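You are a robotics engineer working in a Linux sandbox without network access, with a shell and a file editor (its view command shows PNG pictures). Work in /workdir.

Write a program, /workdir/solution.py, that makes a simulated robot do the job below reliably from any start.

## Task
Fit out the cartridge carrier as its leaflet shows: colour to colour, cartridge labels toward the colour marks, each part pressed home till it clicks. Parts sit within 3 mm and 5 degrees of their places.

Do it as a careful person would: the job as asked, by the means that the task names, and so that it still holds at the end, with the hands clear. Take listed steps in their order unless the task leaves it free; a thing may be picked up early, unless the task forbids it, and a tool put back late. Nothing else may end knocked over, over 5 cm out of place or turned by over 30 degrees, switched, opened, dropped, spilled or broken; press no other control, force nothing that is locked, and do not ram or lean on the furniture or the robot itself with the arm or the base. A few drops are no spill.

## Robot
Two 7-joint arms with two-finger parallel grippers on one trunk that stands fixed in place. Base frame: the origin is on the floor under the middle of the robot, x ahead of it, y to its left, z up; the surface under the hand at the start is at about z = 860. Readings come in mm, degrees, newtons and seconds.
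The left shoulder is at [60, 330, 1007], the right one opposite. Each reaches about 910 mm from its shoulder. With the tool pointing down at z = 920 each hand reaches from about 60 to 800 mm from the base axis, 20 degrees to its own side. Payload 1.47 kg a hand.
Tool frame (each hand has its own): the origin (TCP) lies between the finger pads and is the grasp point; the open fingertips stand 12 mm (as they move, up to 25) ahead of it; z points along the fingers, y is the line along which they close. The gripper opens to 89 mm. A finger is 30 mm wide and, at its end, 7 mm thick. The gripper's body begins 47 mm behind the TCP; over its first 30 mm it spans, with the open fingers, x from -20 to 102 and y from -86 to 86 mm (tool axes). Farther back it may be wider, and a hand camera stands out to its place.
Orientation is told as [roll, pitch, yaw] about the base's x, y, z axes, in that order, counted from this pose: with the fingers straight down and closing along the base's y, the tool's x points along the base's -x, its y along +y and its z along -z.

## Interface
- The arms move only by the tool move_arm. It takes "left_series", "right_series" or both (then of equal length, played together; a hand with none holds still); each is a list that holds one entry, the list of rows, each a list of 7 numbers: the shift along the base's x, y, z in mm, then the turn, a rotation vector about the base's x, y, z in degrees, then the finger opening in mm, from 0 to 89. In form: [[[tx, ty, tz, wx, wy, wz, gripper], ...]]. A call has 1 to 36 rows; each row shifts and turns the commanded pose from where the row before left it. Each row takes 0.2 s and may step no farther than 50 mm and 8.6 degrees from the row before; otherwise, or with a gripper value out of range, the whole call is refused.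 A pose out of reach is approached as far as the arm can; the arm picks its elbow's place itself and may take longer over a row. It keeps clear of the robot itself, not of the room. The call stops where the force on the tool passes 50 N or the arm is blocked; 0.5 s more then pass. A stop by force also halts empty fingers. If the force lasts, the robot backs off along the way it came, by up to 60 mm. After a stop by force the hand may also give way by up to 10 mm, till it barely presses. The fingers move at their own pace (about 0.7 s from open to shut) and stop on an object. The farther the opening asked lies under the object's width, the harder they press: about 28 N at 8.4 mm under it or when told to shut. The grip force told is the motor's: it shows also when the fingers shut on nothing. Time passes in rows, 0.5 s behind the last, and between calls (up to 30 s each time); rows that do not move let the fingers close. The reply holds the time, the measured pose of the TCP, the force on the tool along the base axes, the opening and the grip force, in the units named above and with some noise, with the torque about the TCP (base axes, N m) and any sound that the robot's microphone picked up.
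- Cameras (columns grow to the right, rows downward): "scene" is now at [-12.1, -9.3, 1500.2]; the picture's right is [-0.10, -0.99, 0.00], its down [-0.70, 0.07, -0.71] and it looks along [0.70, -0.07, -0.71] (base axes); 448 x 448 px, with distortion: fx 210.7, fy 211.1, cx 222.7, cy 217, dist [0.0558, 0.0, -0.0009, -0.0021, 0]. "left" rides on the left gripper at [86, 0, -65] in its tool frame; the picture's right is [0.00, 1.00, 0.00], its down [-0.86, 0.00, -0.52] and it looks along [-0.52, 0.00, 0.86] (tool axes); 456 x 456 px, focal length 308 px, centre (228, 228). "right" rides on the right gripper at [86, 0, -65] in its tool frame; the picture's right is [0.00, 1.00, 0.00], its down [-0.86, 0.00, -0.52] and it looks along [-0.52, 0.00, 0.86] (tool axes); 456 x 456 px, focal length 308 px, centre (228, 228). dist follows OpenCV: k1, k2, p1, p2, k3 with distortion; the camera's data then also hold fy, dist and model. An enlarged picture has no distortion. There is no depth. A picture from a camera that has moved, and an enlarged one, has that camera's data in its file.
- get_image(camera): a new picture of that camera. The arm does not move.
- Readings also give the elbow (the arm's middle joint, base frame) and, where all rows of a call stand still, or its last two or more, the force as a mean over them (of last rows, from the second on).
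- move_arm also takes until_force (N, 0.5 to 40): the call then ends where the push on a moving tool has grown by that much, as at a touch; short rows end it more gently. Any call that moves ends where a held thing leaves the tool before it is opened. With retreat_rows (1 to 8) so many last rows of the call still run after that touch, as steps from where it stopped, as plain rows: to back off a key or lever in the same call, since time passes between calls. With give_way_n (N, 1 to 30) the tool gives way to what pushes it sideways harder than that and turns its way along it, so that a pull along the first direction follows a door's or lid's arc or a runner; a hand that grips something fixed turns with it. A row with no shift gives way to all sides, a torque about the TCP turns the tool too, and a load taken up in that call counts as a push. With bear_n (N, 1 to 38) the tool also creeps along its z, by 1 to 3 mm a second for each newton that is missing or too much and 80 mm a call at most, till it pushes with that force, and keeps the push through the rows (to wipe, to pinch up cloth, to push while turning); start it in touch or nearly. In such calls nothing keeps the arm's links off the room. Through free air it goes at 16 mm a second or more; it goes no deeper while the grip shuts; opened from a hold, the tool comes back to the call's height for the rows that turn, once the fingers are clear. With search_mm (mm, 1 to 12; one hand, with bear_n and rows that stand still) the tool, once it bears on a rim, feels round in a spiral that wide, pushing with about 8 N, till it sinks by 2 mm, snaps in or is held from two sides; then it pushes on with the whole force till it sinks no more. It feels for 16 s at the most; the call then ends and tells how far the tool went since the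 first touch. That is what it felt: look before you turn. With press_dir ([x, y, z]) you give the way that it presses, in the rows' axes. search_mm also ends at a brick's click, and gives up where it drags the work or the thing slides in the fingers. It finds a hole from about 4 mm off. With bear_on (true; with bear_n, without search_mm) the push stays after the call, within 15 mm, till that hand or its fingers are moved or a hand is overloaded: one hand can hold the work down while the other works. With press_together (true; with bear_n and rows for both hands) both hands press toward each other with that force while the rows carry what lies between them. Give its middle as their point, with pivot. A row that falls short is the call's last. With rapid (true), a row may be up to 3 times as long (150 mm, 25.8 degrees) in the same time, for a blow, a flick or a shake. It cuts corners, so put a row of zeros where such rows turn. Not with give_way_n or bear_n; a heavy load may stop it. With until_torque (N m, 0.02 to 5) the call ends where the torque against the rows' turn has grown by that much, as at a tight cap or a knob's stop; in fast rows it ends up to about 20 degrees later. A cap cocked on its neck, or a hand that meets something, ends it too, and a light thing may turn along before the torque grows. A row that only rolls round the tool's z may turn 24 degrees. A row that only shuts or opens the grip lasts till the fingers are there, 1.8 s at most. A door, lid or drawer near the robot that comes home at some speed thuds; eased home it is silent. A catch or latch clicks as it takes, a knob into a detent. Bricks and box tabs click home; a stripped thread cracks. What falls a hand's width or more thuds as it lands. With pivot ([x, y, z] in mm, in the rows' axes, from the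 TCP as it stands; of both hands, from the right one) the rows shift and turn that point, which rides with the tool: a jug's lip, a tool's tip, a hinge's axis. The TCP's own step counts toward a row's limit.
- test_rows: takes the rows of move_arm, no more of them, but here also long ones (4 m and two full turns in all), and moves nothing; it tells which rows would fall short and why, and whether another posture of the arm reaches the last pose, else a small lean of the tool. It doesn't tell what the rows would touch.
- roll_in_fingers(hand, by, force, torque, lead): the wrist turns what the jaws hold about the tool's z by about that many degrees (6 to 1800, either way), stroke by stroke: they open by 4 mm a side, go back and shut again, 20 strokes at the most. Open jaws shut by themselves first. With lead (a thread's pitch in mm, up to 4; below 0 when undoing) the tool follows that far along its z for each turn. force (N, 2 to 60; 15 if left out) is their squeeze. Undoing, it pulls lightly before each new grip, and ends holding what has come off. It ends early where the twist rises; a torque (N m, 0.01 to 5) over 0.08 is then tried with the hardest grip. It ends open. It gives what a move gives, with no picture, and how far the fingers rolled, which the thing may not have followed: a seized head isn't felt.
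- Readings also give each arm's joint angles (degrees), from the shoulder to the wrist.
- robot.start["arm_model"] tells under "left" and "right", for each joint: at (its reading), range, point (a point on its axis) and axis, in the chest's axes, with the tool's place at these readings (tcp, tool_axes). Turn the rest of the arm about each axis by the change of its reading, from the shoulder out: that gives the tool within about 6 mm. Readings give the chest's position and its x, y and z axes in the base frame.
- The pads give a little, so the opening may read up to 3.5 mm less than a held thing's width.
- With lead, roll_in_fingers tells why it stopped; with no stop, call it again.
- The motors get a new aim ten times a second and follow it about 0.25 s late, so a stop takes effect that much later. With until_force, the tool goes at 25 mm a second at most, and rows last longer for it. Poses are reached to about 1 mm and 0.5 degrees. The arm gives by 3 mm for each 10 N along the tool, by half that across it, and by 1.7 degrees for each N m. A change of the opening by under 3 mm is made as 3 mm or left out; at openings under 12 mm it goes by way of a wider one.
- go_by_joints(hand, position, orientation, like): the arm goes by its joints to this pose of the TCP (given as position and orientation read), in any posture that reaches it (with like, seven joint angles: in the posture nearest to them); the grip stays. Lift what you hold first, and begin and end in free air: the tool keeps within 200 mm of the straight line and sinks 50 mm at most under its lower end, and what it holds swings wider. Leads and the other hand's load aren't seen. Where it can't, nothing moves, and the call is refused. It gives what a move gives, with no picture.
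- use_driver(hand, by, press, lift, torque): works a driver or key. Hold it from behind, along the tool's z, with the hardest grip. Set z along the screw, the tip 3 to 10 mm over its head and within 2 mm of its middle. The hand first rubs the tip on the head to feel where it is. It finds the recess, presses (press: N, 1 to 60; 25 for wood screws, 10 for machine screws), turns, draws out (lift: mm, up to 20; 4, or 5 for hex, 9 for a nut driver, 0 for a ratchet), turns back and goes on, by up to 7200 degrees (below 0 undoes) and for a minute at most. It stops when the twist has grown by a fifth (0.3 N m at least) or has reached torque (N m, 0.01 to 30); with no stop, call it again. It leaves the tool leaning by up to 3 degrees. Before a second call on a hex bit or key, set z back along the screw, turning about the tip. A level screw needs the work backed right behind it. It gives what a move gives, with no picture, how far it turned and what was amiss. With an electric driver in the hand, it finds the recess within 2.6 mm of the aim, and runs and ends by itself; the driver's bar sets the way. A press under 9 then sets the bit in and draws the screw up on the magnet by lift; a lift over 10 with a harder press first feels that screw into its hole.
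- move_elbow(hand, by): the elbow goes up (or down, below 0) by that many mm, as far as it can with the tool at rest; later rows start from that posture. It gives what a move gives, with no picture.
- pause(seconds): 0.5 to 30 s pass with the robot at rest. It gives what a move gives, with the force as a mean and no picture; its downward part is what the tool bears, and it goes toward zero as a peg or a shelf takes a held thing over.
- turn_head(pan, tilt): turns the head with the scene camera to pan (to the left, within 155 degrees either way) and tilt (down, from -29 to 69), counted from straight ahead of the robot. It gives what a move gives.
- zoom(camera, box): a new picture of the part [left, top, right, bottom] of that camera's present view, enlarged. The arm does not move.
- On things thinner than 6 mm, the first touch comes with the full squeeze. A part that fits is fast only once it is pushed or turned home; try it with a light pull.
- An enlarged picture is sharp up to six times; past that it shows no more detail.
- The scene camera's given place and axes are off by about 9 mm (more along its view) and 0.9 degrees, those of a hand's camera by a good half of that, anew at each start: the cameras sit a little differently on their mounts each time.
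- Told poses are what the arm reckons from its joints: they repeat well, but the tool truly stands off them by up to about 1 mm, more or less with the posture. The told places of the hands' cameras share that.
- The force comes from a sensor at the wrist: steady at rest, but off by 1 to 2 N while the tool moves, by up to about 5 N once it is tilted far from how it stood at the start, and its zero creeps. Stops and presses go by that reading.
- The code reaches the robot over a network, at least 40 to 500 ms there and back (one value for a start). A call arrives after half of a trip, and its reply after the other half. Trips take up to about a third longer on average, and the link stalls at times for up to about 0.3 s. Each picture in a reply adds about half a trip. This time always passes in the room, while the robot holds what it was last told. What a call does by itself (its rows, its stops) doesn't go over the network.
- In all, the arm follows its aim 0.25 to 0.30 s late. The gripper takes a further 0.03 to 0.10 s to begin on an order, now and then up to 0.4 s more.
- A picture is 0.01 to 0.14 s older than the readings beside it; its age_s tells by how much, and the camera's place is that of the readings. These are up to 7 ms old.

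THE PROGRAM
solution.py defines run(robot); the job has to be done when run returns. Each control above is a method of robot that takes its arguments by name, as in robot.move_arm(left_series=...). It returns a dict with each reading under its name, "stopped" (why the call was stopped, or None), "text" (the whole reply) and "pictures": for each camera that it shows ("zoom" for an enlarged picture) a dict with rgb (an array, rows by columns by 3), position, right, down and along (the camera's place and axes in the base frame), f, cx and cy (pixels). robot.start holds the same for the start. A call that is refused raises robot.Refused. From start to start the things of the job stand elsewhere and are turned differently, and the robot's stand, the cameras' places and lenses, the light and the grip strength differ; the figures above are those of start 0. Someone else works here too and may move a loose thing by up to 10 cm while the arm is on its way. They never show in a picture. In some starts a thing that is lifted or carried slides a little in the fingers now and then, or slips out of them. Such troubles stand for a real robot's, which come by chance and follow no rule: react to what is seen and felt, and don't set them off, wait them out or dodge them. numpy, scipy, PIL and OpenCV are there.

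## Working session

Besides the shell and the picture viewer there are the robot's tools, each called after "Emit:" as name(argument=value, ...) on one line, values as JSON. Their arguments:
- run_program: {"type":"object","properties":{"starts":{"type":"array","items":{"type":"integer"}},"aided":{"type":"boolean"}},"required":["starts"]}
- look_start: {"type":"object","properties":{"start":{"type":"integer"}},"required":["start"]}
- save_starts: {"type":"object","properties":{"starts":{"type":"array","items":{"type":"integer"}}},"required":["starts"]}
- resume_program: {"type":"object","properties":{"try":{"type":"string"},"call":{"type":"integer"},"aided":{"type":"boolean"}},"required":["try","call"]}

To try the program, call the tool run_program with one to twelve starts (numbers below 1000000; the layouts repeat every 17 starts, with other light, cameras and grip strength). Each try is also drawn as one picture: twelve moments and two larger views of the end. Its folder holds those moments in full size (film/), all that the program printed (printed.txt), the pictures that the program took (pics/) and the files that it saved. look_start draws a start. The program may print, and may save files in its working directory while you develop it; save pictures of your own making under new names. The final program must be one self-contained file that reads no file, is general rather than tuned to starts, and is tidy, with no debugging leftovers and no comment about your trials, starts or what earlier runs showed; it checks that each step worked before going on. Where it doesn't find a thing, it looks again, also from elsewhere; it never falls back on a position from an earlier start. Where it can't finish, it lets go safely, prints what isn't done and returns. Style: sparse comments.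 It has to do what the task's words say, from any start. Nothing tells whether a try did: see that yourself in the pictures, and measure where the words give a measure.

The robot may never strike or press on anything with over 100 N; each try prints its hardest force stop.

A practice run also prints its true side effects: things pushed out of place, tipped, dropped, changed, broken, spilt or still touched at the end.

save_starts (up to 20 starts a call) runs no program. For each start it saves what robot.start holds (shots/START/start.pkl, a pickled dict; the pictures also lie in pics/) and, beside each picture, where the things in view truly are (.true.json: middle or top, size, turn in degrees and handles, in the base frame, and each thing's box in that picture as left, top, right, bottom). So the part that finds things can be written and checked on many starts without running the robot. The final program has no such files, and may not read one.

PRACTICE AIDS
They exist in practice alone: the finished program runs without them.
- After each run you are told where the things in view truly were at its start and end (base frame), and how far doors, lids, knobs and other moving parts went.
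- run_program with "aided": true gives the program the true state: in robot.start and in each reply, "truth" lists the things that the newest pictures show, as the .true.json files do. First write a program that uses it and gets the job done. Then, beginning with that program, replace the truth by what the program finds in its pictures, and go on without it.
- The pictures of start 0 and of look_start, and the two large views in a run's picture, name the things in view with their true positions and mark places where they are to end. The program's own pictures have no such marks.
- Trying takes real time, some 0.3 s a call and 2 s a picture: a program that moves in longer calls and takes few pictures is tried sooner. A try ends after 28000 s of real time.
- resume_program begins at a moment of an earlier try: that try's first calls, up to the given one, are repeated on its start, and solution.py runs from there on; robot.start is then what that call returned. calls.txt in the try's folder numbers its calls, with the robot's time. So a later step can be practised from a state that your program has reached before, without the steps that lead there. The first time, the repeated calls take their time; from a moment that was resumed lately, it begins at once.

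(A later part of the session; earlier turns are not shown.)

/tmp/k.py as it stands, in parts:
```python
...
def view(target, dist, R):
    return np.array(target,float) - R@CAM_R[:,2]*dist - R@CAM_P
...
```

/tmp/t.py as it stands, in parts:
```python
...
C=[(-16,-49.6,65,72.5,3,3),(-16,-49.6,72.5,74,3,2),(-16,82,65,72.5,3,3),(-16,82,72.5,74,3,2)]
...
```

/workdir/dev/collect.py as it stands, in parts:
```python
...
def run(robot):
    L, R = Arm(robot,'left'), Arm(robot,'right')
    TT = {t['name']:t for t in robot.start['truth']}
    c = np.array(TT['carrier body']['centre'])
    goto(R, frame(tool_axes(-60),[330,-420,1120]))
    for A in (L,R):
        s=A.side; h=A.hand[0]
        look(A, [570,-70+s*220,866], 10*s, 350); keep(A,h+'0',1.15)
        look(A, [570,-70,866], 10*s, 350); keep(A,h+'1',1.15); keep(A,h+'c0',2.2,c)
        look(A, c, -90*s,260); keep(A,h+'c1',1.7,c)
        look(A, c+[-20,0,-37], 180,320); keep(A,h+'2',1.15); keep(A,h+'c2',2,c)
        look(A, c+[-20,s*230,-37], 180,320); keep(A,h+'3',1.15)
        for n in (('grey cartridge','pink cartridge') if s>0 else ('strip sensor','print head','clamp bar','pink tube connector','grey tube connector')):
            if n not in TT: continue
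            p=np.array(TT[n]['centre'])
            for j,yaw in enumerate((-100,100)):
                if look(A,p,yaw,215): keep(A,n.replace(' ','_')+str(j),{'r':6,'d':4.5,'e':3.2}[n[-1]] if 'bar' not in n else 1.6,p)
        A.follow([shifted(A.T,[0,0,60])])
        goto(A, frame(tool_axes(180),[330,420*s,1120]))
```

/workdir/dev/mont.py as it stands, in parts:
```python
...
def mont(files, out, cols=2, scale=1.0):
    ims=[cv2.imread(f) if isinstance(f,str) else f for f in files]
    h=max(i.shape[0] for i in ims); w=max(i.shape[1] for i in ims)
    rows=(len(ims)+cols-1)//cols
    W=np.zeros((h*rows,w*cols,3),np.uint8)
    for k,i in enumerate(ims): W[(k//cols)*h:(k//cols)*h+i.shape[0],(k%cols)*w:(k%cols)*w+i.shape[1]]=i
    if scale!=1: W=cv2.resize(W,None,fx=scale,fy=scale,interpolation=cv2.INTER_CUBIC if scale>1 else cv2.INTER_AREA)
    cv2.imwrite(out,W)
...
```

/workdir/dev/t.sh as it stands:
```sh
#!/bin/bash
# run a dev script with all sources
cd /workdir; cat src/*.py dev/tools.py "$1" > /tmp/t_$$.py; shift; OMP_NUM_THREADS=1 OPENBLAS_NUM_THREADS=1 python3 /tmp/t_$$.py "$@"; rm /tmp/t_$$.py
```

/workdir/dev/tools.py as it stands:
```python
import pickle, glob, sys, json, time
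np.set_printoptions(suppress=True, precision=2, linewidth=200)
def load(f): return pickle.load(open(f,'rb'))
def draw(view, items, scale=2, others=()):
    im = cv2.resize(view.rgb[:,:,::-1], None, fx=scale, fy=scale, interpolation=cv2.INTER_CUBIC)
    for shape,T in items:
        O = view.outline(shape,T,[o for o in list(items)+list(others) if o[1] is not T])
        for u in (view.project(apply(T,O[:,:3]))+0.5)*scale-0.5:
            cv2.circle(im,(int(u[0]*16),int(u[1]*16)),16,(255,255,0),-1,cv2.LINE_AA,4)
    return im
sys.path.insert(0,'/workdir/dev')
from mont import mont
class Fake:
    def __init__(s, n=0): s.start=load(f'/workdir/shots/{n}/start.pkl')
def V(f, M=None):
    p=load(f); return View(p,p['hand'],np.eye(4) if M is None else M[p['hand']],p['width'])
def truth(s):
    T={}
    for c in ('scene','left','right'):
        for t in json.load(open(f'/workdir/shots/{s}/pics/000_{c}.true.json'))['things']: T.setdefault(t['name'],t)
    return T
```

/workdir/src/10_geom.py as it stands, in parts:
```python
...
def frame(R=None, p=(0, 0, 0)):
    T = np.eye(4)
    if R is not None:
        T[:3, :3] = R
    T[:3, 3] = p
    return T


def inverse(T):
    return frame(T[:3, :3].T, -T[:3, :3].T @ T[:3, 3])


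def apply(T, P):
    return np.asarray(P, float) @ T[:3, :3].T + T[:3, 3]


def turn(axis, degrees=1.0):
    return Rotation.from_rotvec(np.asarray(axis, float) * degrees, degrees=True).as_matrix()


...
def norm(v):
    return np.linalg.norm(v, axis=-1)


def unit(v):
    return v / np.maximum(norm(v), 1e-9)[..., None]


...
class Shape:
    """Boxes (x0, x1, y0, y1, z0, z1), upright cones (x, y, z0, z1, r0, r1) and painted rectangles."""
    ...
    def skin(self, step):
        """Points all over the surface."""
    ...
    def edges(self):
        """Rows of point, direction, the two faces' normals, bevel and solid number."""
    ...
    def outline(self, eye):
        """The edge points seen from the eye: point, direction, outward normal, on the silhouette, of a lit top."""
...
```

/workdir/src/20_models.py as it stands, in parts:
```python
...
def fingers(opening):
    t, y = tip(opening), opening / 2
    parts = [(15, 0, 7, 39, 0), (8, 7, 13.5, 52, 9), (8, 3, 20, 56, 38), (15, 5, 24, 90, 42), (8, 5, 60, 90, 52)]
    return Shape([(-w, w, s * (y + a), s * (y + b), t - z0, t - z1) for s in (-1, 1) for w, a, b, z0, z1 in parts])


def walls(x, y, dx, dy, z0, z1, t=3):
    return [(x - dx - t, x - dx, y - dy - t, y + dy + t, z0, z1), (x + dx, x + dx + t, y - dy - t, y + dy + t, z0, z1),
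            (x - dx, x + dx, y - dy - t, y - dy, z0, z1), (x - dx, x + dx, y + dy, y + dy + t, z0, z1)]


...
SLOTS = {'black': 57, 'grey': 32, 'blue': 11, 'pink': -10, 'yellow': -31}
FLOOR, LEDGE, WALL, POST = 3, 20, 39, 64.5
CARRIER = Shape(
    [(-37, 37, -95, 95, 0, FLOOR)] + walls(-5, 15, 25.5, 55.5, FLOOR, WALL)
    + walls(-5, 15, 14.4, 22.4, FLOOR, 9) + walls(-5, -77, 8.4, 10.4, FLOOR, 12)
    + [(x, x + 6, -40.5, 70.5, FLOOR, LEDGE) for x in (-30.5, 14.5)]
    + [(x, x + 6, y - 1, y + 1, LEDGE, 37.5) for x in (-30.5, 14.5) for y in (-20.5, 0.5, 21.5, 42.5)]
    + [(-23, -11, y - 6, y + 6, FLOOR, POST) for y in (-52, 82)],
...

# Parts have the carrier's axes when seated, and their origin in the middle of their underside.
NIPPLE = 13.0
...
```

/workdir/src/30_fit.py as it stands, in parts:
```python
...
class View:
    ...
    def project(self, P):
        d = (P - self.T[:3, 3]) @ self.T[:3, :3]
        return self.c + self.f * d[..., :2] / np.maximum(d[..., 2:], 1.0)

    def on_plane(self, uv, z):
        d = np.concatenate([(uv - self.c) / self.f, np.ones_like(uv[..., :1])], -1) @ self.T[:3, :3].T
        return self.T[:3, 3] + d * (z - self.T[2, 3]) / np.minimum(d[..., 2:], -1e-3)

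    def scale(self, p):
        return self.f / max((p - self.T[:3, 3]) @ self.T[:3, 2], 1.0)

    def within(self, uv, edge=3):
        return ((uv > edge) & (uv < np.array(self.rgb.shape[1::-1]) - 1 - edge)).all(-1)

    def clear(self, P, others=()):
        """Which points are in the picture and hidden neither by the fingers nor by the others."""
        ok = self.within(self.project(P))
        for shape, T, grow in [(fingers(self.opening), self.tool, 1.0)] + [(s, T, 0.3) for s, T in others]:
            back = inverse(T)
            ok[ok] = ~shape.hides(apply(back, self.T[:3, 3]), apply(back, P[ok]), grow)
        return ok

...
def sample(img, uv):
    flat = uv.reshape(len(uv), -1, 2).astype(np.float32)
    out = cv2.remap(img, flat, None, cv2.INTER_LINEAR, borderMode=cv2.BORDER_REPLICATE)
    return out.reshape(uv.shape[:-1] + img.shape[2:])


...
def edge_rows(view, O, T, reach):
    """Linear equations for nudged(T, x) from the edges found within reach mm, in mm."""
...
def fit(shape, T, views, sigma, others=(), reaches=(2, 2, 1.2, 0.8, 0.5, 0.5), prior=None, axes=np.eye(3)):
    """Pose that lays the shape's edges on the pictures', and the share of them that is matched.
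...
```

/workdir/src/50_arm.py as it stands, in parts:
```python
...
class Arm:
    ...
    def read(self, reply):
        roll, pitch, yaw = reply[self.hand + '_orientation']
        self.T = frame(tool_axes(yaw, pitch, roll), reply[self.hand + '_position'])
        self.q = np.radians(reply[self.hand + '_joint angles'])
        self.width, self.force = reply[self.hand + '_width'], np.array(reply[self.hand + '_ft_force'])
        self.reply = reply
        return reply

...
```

View /workdir/m.png

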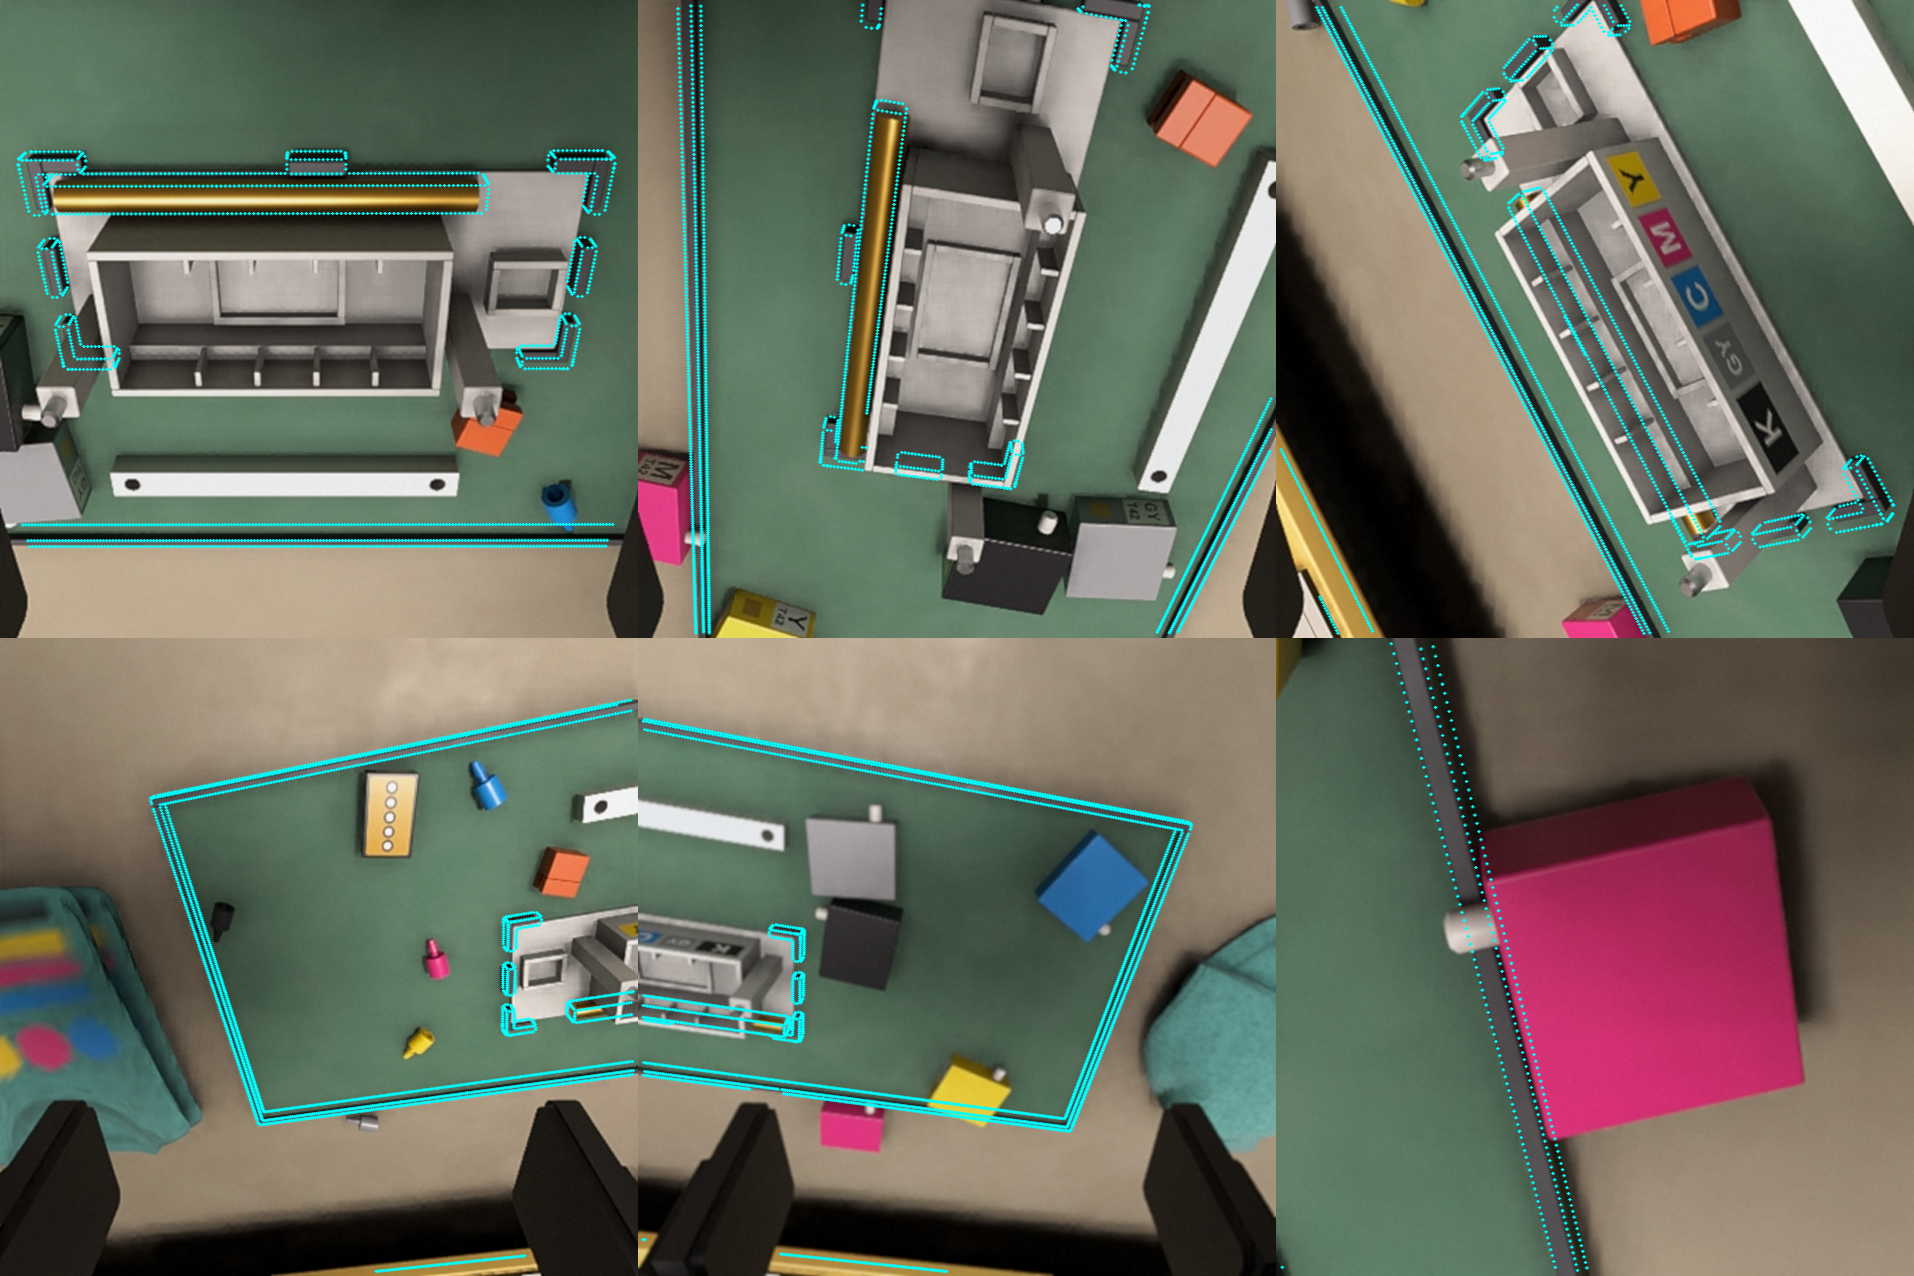

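```bash
cd /workdir && python3 - <<'E'
s=open('src/20_models.py').read()
s=s[:s.index('# Parts have the carrier')]
s+='''NEST = Shape([(a * 38, a * 43, b * 81, b * 101, 0, 9) for a in (-1, 1) for b in (-1, 1)]
             + [(x, x + 20, b * 96, b * 101, 0, 9) for x in (-43, -10, 23) for b in (-1, 1)]
             + [(38, 43, -10, 10, 0, 9), (26, 36, -58, 92, FLOOR, 15)])
BOARD, BOARD_SIZE, TABLE_TOP = np.array([-25, 15]), np.array([125, 310]), -6
RIM = Shape(walls(*BOARD, *BOARD_SIZE - 4, 0, 3.5, 4))
SHELF = Shape([(200, 400, -700, 700, 62, 400)])

# Parts have the carrier's axes when seated, and their origin in the middle of their underside.
NIPPLE = 13.0
HALF_TURNS = [np.eye(3)] + [turn(a, 180) for a in (X, Y, Z)]


class Part:
    """rests: the ways its body can lie; flips: turns that leave its body's outline as it is."""

    def __init__(self, kind, colour, shape, seat, rests, flips=HALF_TURNS[:1], face=None):
        self.kind, self.colour, self.shape = kind, colour, shape
        self.name = f'{colour} {kind}'
        self.seat, self.rests, self.flips = frame(None, seat), rests, flips
        self.face = face or shape
        self.size = np.ptp(shape.corners, axis=0)
        self.middle = Z * (22 if kind == 'cartridge' else self.size[2] / 2)
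        self.small = self.size.max() < 30
        self.skin = shape.skin(4)
        self.T, self.seated = None, False

    def centre(self, T=None):
        return apply(self.T if T is None else T, self.middle)


def cartridge(colour):
    t = 13 if colour == 'black' else 9
    body = [(-25, 25, -t, t, 0, 44)]
    shape = Shape(body, [(NIPPLE, 0, 44, 51, 3.5, 3.5), (NIPPLE, 0, 51, 52, 3.5, 2.7)], bevel=0.4)
    return Part('cartridge', colour, shape, (-5, SLOTS[colour], LEDGE), [turn(X, 90), np.eye(3), turn(Y, 90)],
                HALF_TURNS, Shape(body))


def connector(colour):
    steps = (0, 13, 6.5, 6.5), (13, 14, 6.5, 5.7), (14, 18, 2.1, 2.1), (18, 25, 2.9, 1.8)
    return Part('connector', colour, Shape(cones=[(0, 0, *s) for s in steps], step=0.8),
                (NIPPLE - 5, SLOTS[colour], LEDGE + 44), [turn(X, 94), turn(X, 63), np.eye(3)])


def kit():
    """The parts in the leaflet's order."""
    head = Shape([(-14, 14, -22, 22, 0, 16)], bevel=0.4,
                 paint=[([(-12.2, -20.6, 16), (12.2, -20.6, 16), (12.2, 20.6, 16), (-12.2, 20.6, 16)], Z)])
    seams = [([(s * 8, -10, 16), (s * 8, 10, 16)], s * X) for s in (-1, 1)]
    sensor = Shape([(-8, 8, -10, 10, 0, 16), (-8, -2, -10, 10, 16, 24), (2, 8, -10, 10, 16, 24)],
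                   paint=seams, bevel=0.4, step=1.0)
    bar = Shape([(-7, 7, -76, 76, 0, 12)], bevel=0.4, step=2.5, pale=True)
    return ([Part('head', 'amber', head, (-5, 15, FLOOR), [np.eye(3)], face=Shape([(-12.2, 12.2, -20.6, 20.6, 15, 16)])),
             Part('sensor', 'orange', sensor, (-5, -77, FLOOR), [turn(Y, 90), np.eye(3), turn(X, 90)], HALF_TURNS[:2],
                  Shape([(-8, 8, -10, 10, 0, 24)]))]
            + [cartridge(c) for c in SLOTS] + [connector(c) for c in SLOTS]
            + [Part('bar', 'white', bar, (-17, 15, POST), [np.eye(3), turn(Y, 90)])])
'''
open('src/20_models.py','w').write(s)
E
cat > src/40_find.py <<'E'


# ---------------------------------------------------------------- finding the parts

MAT_TINT, TABLE_TINT = np.array([-0.267, -0.163]), np.array([0.07, -0.13])
HUES = {'pink': (333, 22, 0.4), 'blue': (208, 18, 0.4), 'yellow': (55, 13, 0.45), 'amber': (39, 9, 0.36),
        'orange': (14, 14, 0.4)}


def off_board(P):
    """How far points, in the carrier's axes, lie outside the board."""
    return (np.abs(P[..., :2] - BOARD) - BOARD_SIZE).max(-1)


def blot(mask, view, shape, T, value=0):
    for hull in shape.hulls:
        P = apply(T, hull)
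        if ((P - view.T[:3, 3]) @ view.T[:3, 2]).min() > 5:
            cv2.fillConvexPoly(mask, cv2.convexHull(np.int32(view.project(P) * 4)), value, shift=2)
    return mask


class Colours:
    """A picture with its colour cast and shading taken out, by way of the mat and the table."""

    def __init__(self, view, carrier):
        self.view = view
        size = view.rgb.shape[:2]
        uv = np.stack(np.meshgrid(np.arange(size[1]), np.arange(size[0])), -1).astype(float)
        spots = [apply(inverse(carrier), view.on_plane(uv, carrier[2, 3] + z)) for z in (TABLE_TOP, 3.5)]
        out = np.array([off_board(P) for P in spots])
        mat, table = out.max(0) < -5.5, out.min(0) > 1.5
        self.open = np.uint8((mat | table) & (spots[0][..., 0] < 235))
        for shape, T in ((fingers(view.opening), view.tool), (CARRIER, carrier), (NEST, carrier)):
            blot(self.open, view, shape, T)
        log = np.log(view.img + 8)
        tint = log[..., ::2] - log[..., 1:2]
        off = tint - np.where(mat[..., None], MAT_TINT, TABLE_TINT)
        cast = np.zeros(2)
        for limit in (0.3, 0.15, 0.08):
            ground = (self.open > 0) & (norm(off - cast) < limit) & (view.img[..., 1] > 20)
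            if ground.sum() > 300:
                cast = np.median(off[ground][::7], 0)
        tint -= cast
        spread = 20 * view.scale(view.on_plane(np.array(size[::-1]) / 2, carrier[2, 3])) / 8
        lit = np.dstack([view.img[..., 1] / np.where(mat, 1, 1.33), np.ones(size)]) * (ground[..., None] + 1e-4)
        lit = cv2.GaussianBlur(cv2.resize(lit, None, fx=1 / 8, fy=1 / 8, interpolation=cv2.INTER_AREA), (0, 0), spread)
        self.tone = np.float32(view.img[..., 1] / cv2.resize(lit[..., 0] / lit[..., 1] + 1, size[::-1]))
        self.hsv = cv2.cvtColor(np.float32(view.img / np.exp([cast[0], 0, cast[1]])), cv2.COLOR_RGB2HSV)
        plain = norm(tint)
        like_ground = np.minimum(norm(tint - MAT_TINT), norm(tint - TABLE_TINT) + 0.1 * (out.max(0) < -20))
        self.neutral = np.minimum((like_ground - plain) / 0.09, (0.22 - plain) / 0.06)
        self.neutral[view.img.min(2) > 235] = 1
        self.cloth = (tint[..., 0] < -0.45) & (np.abs(tint[..., 1] + 0.08) < 0.22) & table
        self.maps = {}

    def like(self, colour):
        """From 1 where the picture has this colour to -1 where it has not."""
        if colour not in self.maps:
            h, s, v = np.moveaxis(self.hsv, 2, 0)
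            if colour in HUES:
                hue, width, least = HUES[colour]
                m = np.minimum((width - np.abs((h - hue + 180) % 360 - 180)) / (0.3 * width), (s - least) / 0.1)
                m = np.minimum(m, (v - 12) / 10)
            elif colour == 'white':
                m = np.minimum((self.tone - 1.5) / 0.25, np.maximum(self.neutral + 0.7, self.tone - 1.7))
            else:
                dark = np.minimum((0.55 - self.tone) / 0.15, (0.3 * v + 8 - s * v) / 4)
                m = np.maximum(self.neutral, np.minimum(dark, 0.7 if colour == 'black' else 0))
            self.maps[colour] = np.float32(np.clip(m, -1, 1))
        return self.maps[colour]

    def known(self, others):
        mask = self.open.copy()
        for shape, T in others:
            blot(mask, self.view, shape, T)
        return cv2.erode(mask, np.ones((3, 3), np.uint8)).astype(np.float32)


def stencil(hulls, half, ring):
    """Weights that sum a colour inside an outline and in a ring round it."""
    fine = np.zeros((6 * half + 3,) * 2, np.uint8)
    for uv in hulls:
        cv2.fillConvexPoly(fine, cv2.convexHull(np.int32(((uv + half) * 3 + 1) * 4)), 255, shift=2)
    inside = cv2.resize(fine, (2 * half + 1,) * 2, interpolation=cv2.INTER_AREA).astype(np.float32)
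    around = cv2.dilate(inside, cv2.getStructuringElement(cv2.MORPH_ELLIPSE, (2 * ring + 1,) * 2)) - inside
    return inside / max(inside.sum(), 1), around / max(around.sum(), 1)


def match(part, views, near, radius, levels, others):
    """Resting poses whose outlines best cover the part's colour within radius of near."""
    res = 0.8 if part.small else 1.6
    reach, half = int(radius / res), int((0.62 * norm(part.size) + 5) / res)
    steps = np.arange(-reach - half, reach + half + 1) * res
    grid = np.stack(np.meshgrid(steps, steps, [0]), -1)[:, :, 0]
    known = [v.colours.known(others) for v in views]
    pitch = 3 if part.kind == 'bar' else 15 if part.small else 10
    found = []
    for level, rest in [(z, R) for z in levels for R in part.rests]:
        origin = np.r_[near[:2], level - ((part.shape.corners - part.middle) @ rest[2]).min()]
        patches, weight = [], 0.25
        for v, k in zip(views, known):
            uv = v.project(origin + grid)
            k = sample(k, uv) * v.within(uv)
            m = sample(v.colours.like(part.colour), uv) * k
            patches.append((v.T[:3, 3] - origin, m, np.maximum(m, 0)))
            weight = weight + cv2.blur(k, (half, half))[half:-half, half:-half] ** 0.5
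        turns = 180 if part.kind != 'connector' else 360 if rest[2, 2] < 0.9 else 1
        for yaw in range(0, turns, pitch):
            R = turn(Z, yaw) @ rest
            solids = [(h - part.middle) @ R.T for h in part.face.hulls]
            total = 0
            for eye, m, positive in patches:
                flat = [(eye[:2] + (P - eye)[:, :2] * eye[2] / (eye[2] - P[:, 2:])) / res for P in solids]
                inside, around = stencil(flat, half, 3)
                total = total + (cv2.matchTemplate(m, inside, cv2.TM_CCORR)
                                 - cv2.matchTemplate(positive, around, cv2.TM_CCORR))
            _, score, _, at = cv2.minMaxLoc(total / weight)
            found.append((score, frame(R, origin + np.r_[(np.array(at) - reach) * res, 0] - R @ part.middle)))
    return sorted(found, key=lambda t: -t[0])


def cover(part, T, views, others):
    """How well the part's colour fills its outline at this pose and keeps within it."""
    total, weight = 0.0, 0.25
    for v in views:
        inside = blot(np.zeros(v.rgb.shape[:2], np.uint8), v, part.face, T, 1)
        ring = 2 * int((2.4 if part.small else 4.8) * v.scale(T[:3, 3]) + 0.5) + 1
        around = cv2.dilate(inside, np.ones((ring, ring), np.uint8)) > inside
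        if inside.any() and around.any():
            k = v.colours.known(others)
            m = v.colours.like(part.colour) * k
            share = v.within(v.project(apply(T, part.face.corners))).mean()
            total += share * (m[inside > 0].mean() - np.maximum(m[around], 0).mean())
            weight += share * k[inside > 0].mean() ** 0.5
    return total / weight


def detail(part, T, views, others):
    """Evidence from the edges and the nipple, which tells a part from its flipped twin."""
    total = 0.0
    for v in views:
        O = v.outline(part.shape, T, others)
        if len(O):
            total += (edge_rows(v, O, T, 0.7)[2] - 0.3).sum() / len(part.shape.edges()) * 2
        if part.kind == 'cartridge':
            P = apply(T, [[NIPPLE, 0, z] for z in (47, 49, 51)])
            P += 3.6 * unit(v.T[:3, 3] - P)
            P = P[v.clear(P, [(part.face, T), *others])]
            if len(P):
                uv = v.project(P)[:, None]
                white = np.minimum(sample(v.colours.like('grey'), uv), sample(v.colours.tone, uv) * 2 - 2)
                total += 0.05 * (white.clip(-1, 1) + sample(v.colours.like('white'), uv)).sum()
    return total / len(views)


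def shade(part, T, views, others):
    """Brightness of the part against the mat, in the picture where it glares least."""
    tones = []
    for v in views:
        inside = blot(np.zeros(v.rgb.shape[:2], np.uint8), v, part.face, T, 1) * v.colours.known(others) > 0
        if inside.sum() * v.scale(T[:3, 3]) ** -2 > 0.25 * part.size[0] * part.size[2]:
            tones.append(np.percentile(v.colours.tone[inside], 65))
    return min(tones, default=0.75)


def recognise(part, views, near, radius, levels, others):
    """The part's best pose near a place, with a score that is over 0.4 for a good match."""
    guesses = []
    for score, T in match(part, views, near, radius, levels, others):
        alike = [norm(part.centre(T) - part.centre(U)) < 8 and abs(T[:3, 2] @ U[:3, 2]) > 0.9
                 and (T[:3, 2] @ U[:3, 2] > 0 if part.kind == 'connector' else abs(T[:3, 0] @ U[:3, 0]) > 0.9)
                 for _, U in guesses]
        if score > 0.12 and len(guesses) < 4 and not any(alike) and (not guesses or score > guesses[0][0] - 0.2):
            guesses.append((score, T))
    best = -1.0, None
    for _, T in guesses:
        tilt = 4 if len(views) > 1 else 1
        sigma = [3, 3, 2 if len(views) > 1 else 0.3, tilt, tilt, 6]
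        T = fit(part.shape, T, views, sigma, others, (2.5, 2.5, 1.5, 1.5, 0.8, 0.8))[0]
        twins = [T @ frame(R, part.middle - R @ part.middle) for R in part.flips]
        score, T = max(((detail(part, U, views, others), U) for U in twins), key=lambda t: t[0])
        T = fit(part.shape, T, views, sigma, others, (1, 1, 0.6, 0.5))[0]
        score = cover(part, T, views, others) + 0.5 * score
        if part.colour in ('black', 'grey'):
            wrong = np.log(shade(part, T, views, others) / 0.78) * (1 if part.colour == 'black' else -1)
            score -= np.clip(wrong + 0.15, 0, 0.6)
        best = max(best, (score, T), key=lambda t: t[0])
    return best


def glimpses(part, views, level, others):
    """Places and radii of the patches of colour that may be this part, the likeliest first."""
    a, b, c = np.sort(part.size)
    usual, found = b * c * (0.75 if part.kind == 'connector' else 1.1), []
    for v in views:
        mask = np.uint8(v.colours.like(part.colour) * v.colours.known(others) > 0.2)
        mask = cv2.morphologyEx(mask, cv2.MORPH_OPEN, np.ones((3, 3), np.uint8))
        _, _, stats, centres = cv2.connectedComponentsWithStats(mask)
        for (_, _, w, h, area), uv in zip(stats[1:], centres[1:]):
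            p = v.on_plane(uv, level + a / 2)
            k = v.scale(p)
            if 0.12 < area / k ** 2 / usual < 9 and k > 0.4:
                found.append((abs(np.log(area / k ** 2 / usual)), p, np.clip(max(w, h) / k / 2, 0.5 * c, 70)))
    places = []
    for _, p, radius in sorted(found, key=lambda t: t[0]):
        if all(norm(p - q) > 0.7 * r for q, r in places):
            places.append((p, radius))
    return places[:8]
E
cat > /tmp/a.py <<'E'
cal=load('dev/cal007.pkl')
ims=[]
for s,n in ((0,'r3'),(5,'l0'),(8,'r1'),(4,'r0')):
    M,Tc=cal[s]; v=V(f'runs/007_start{s}/{n}.pkl',M); t=time.time(); C=Colours(v,Tc); print(time.time()-t)
    k=C.known([])
    g=lambda *c: np.uint8(np.dstack([(C.like(x)*k+1)*127 for x in c]))
    ims+=[v.rgb[:,:,::-1],g('black','grey','white'),g('blue','yellow','pink'),np.uint8(np.dstack([C.cloth*255,(C.like('amber')*k+1)*127,(C.like('orange')*k+1)*127]))]
mont(ims,'m.png',4)
E
dev/t.sh /tmp/a.py
```

```text
0.39782190322875977
0.34150028228759766
0.32863450050354004
0.3378610610961914
```

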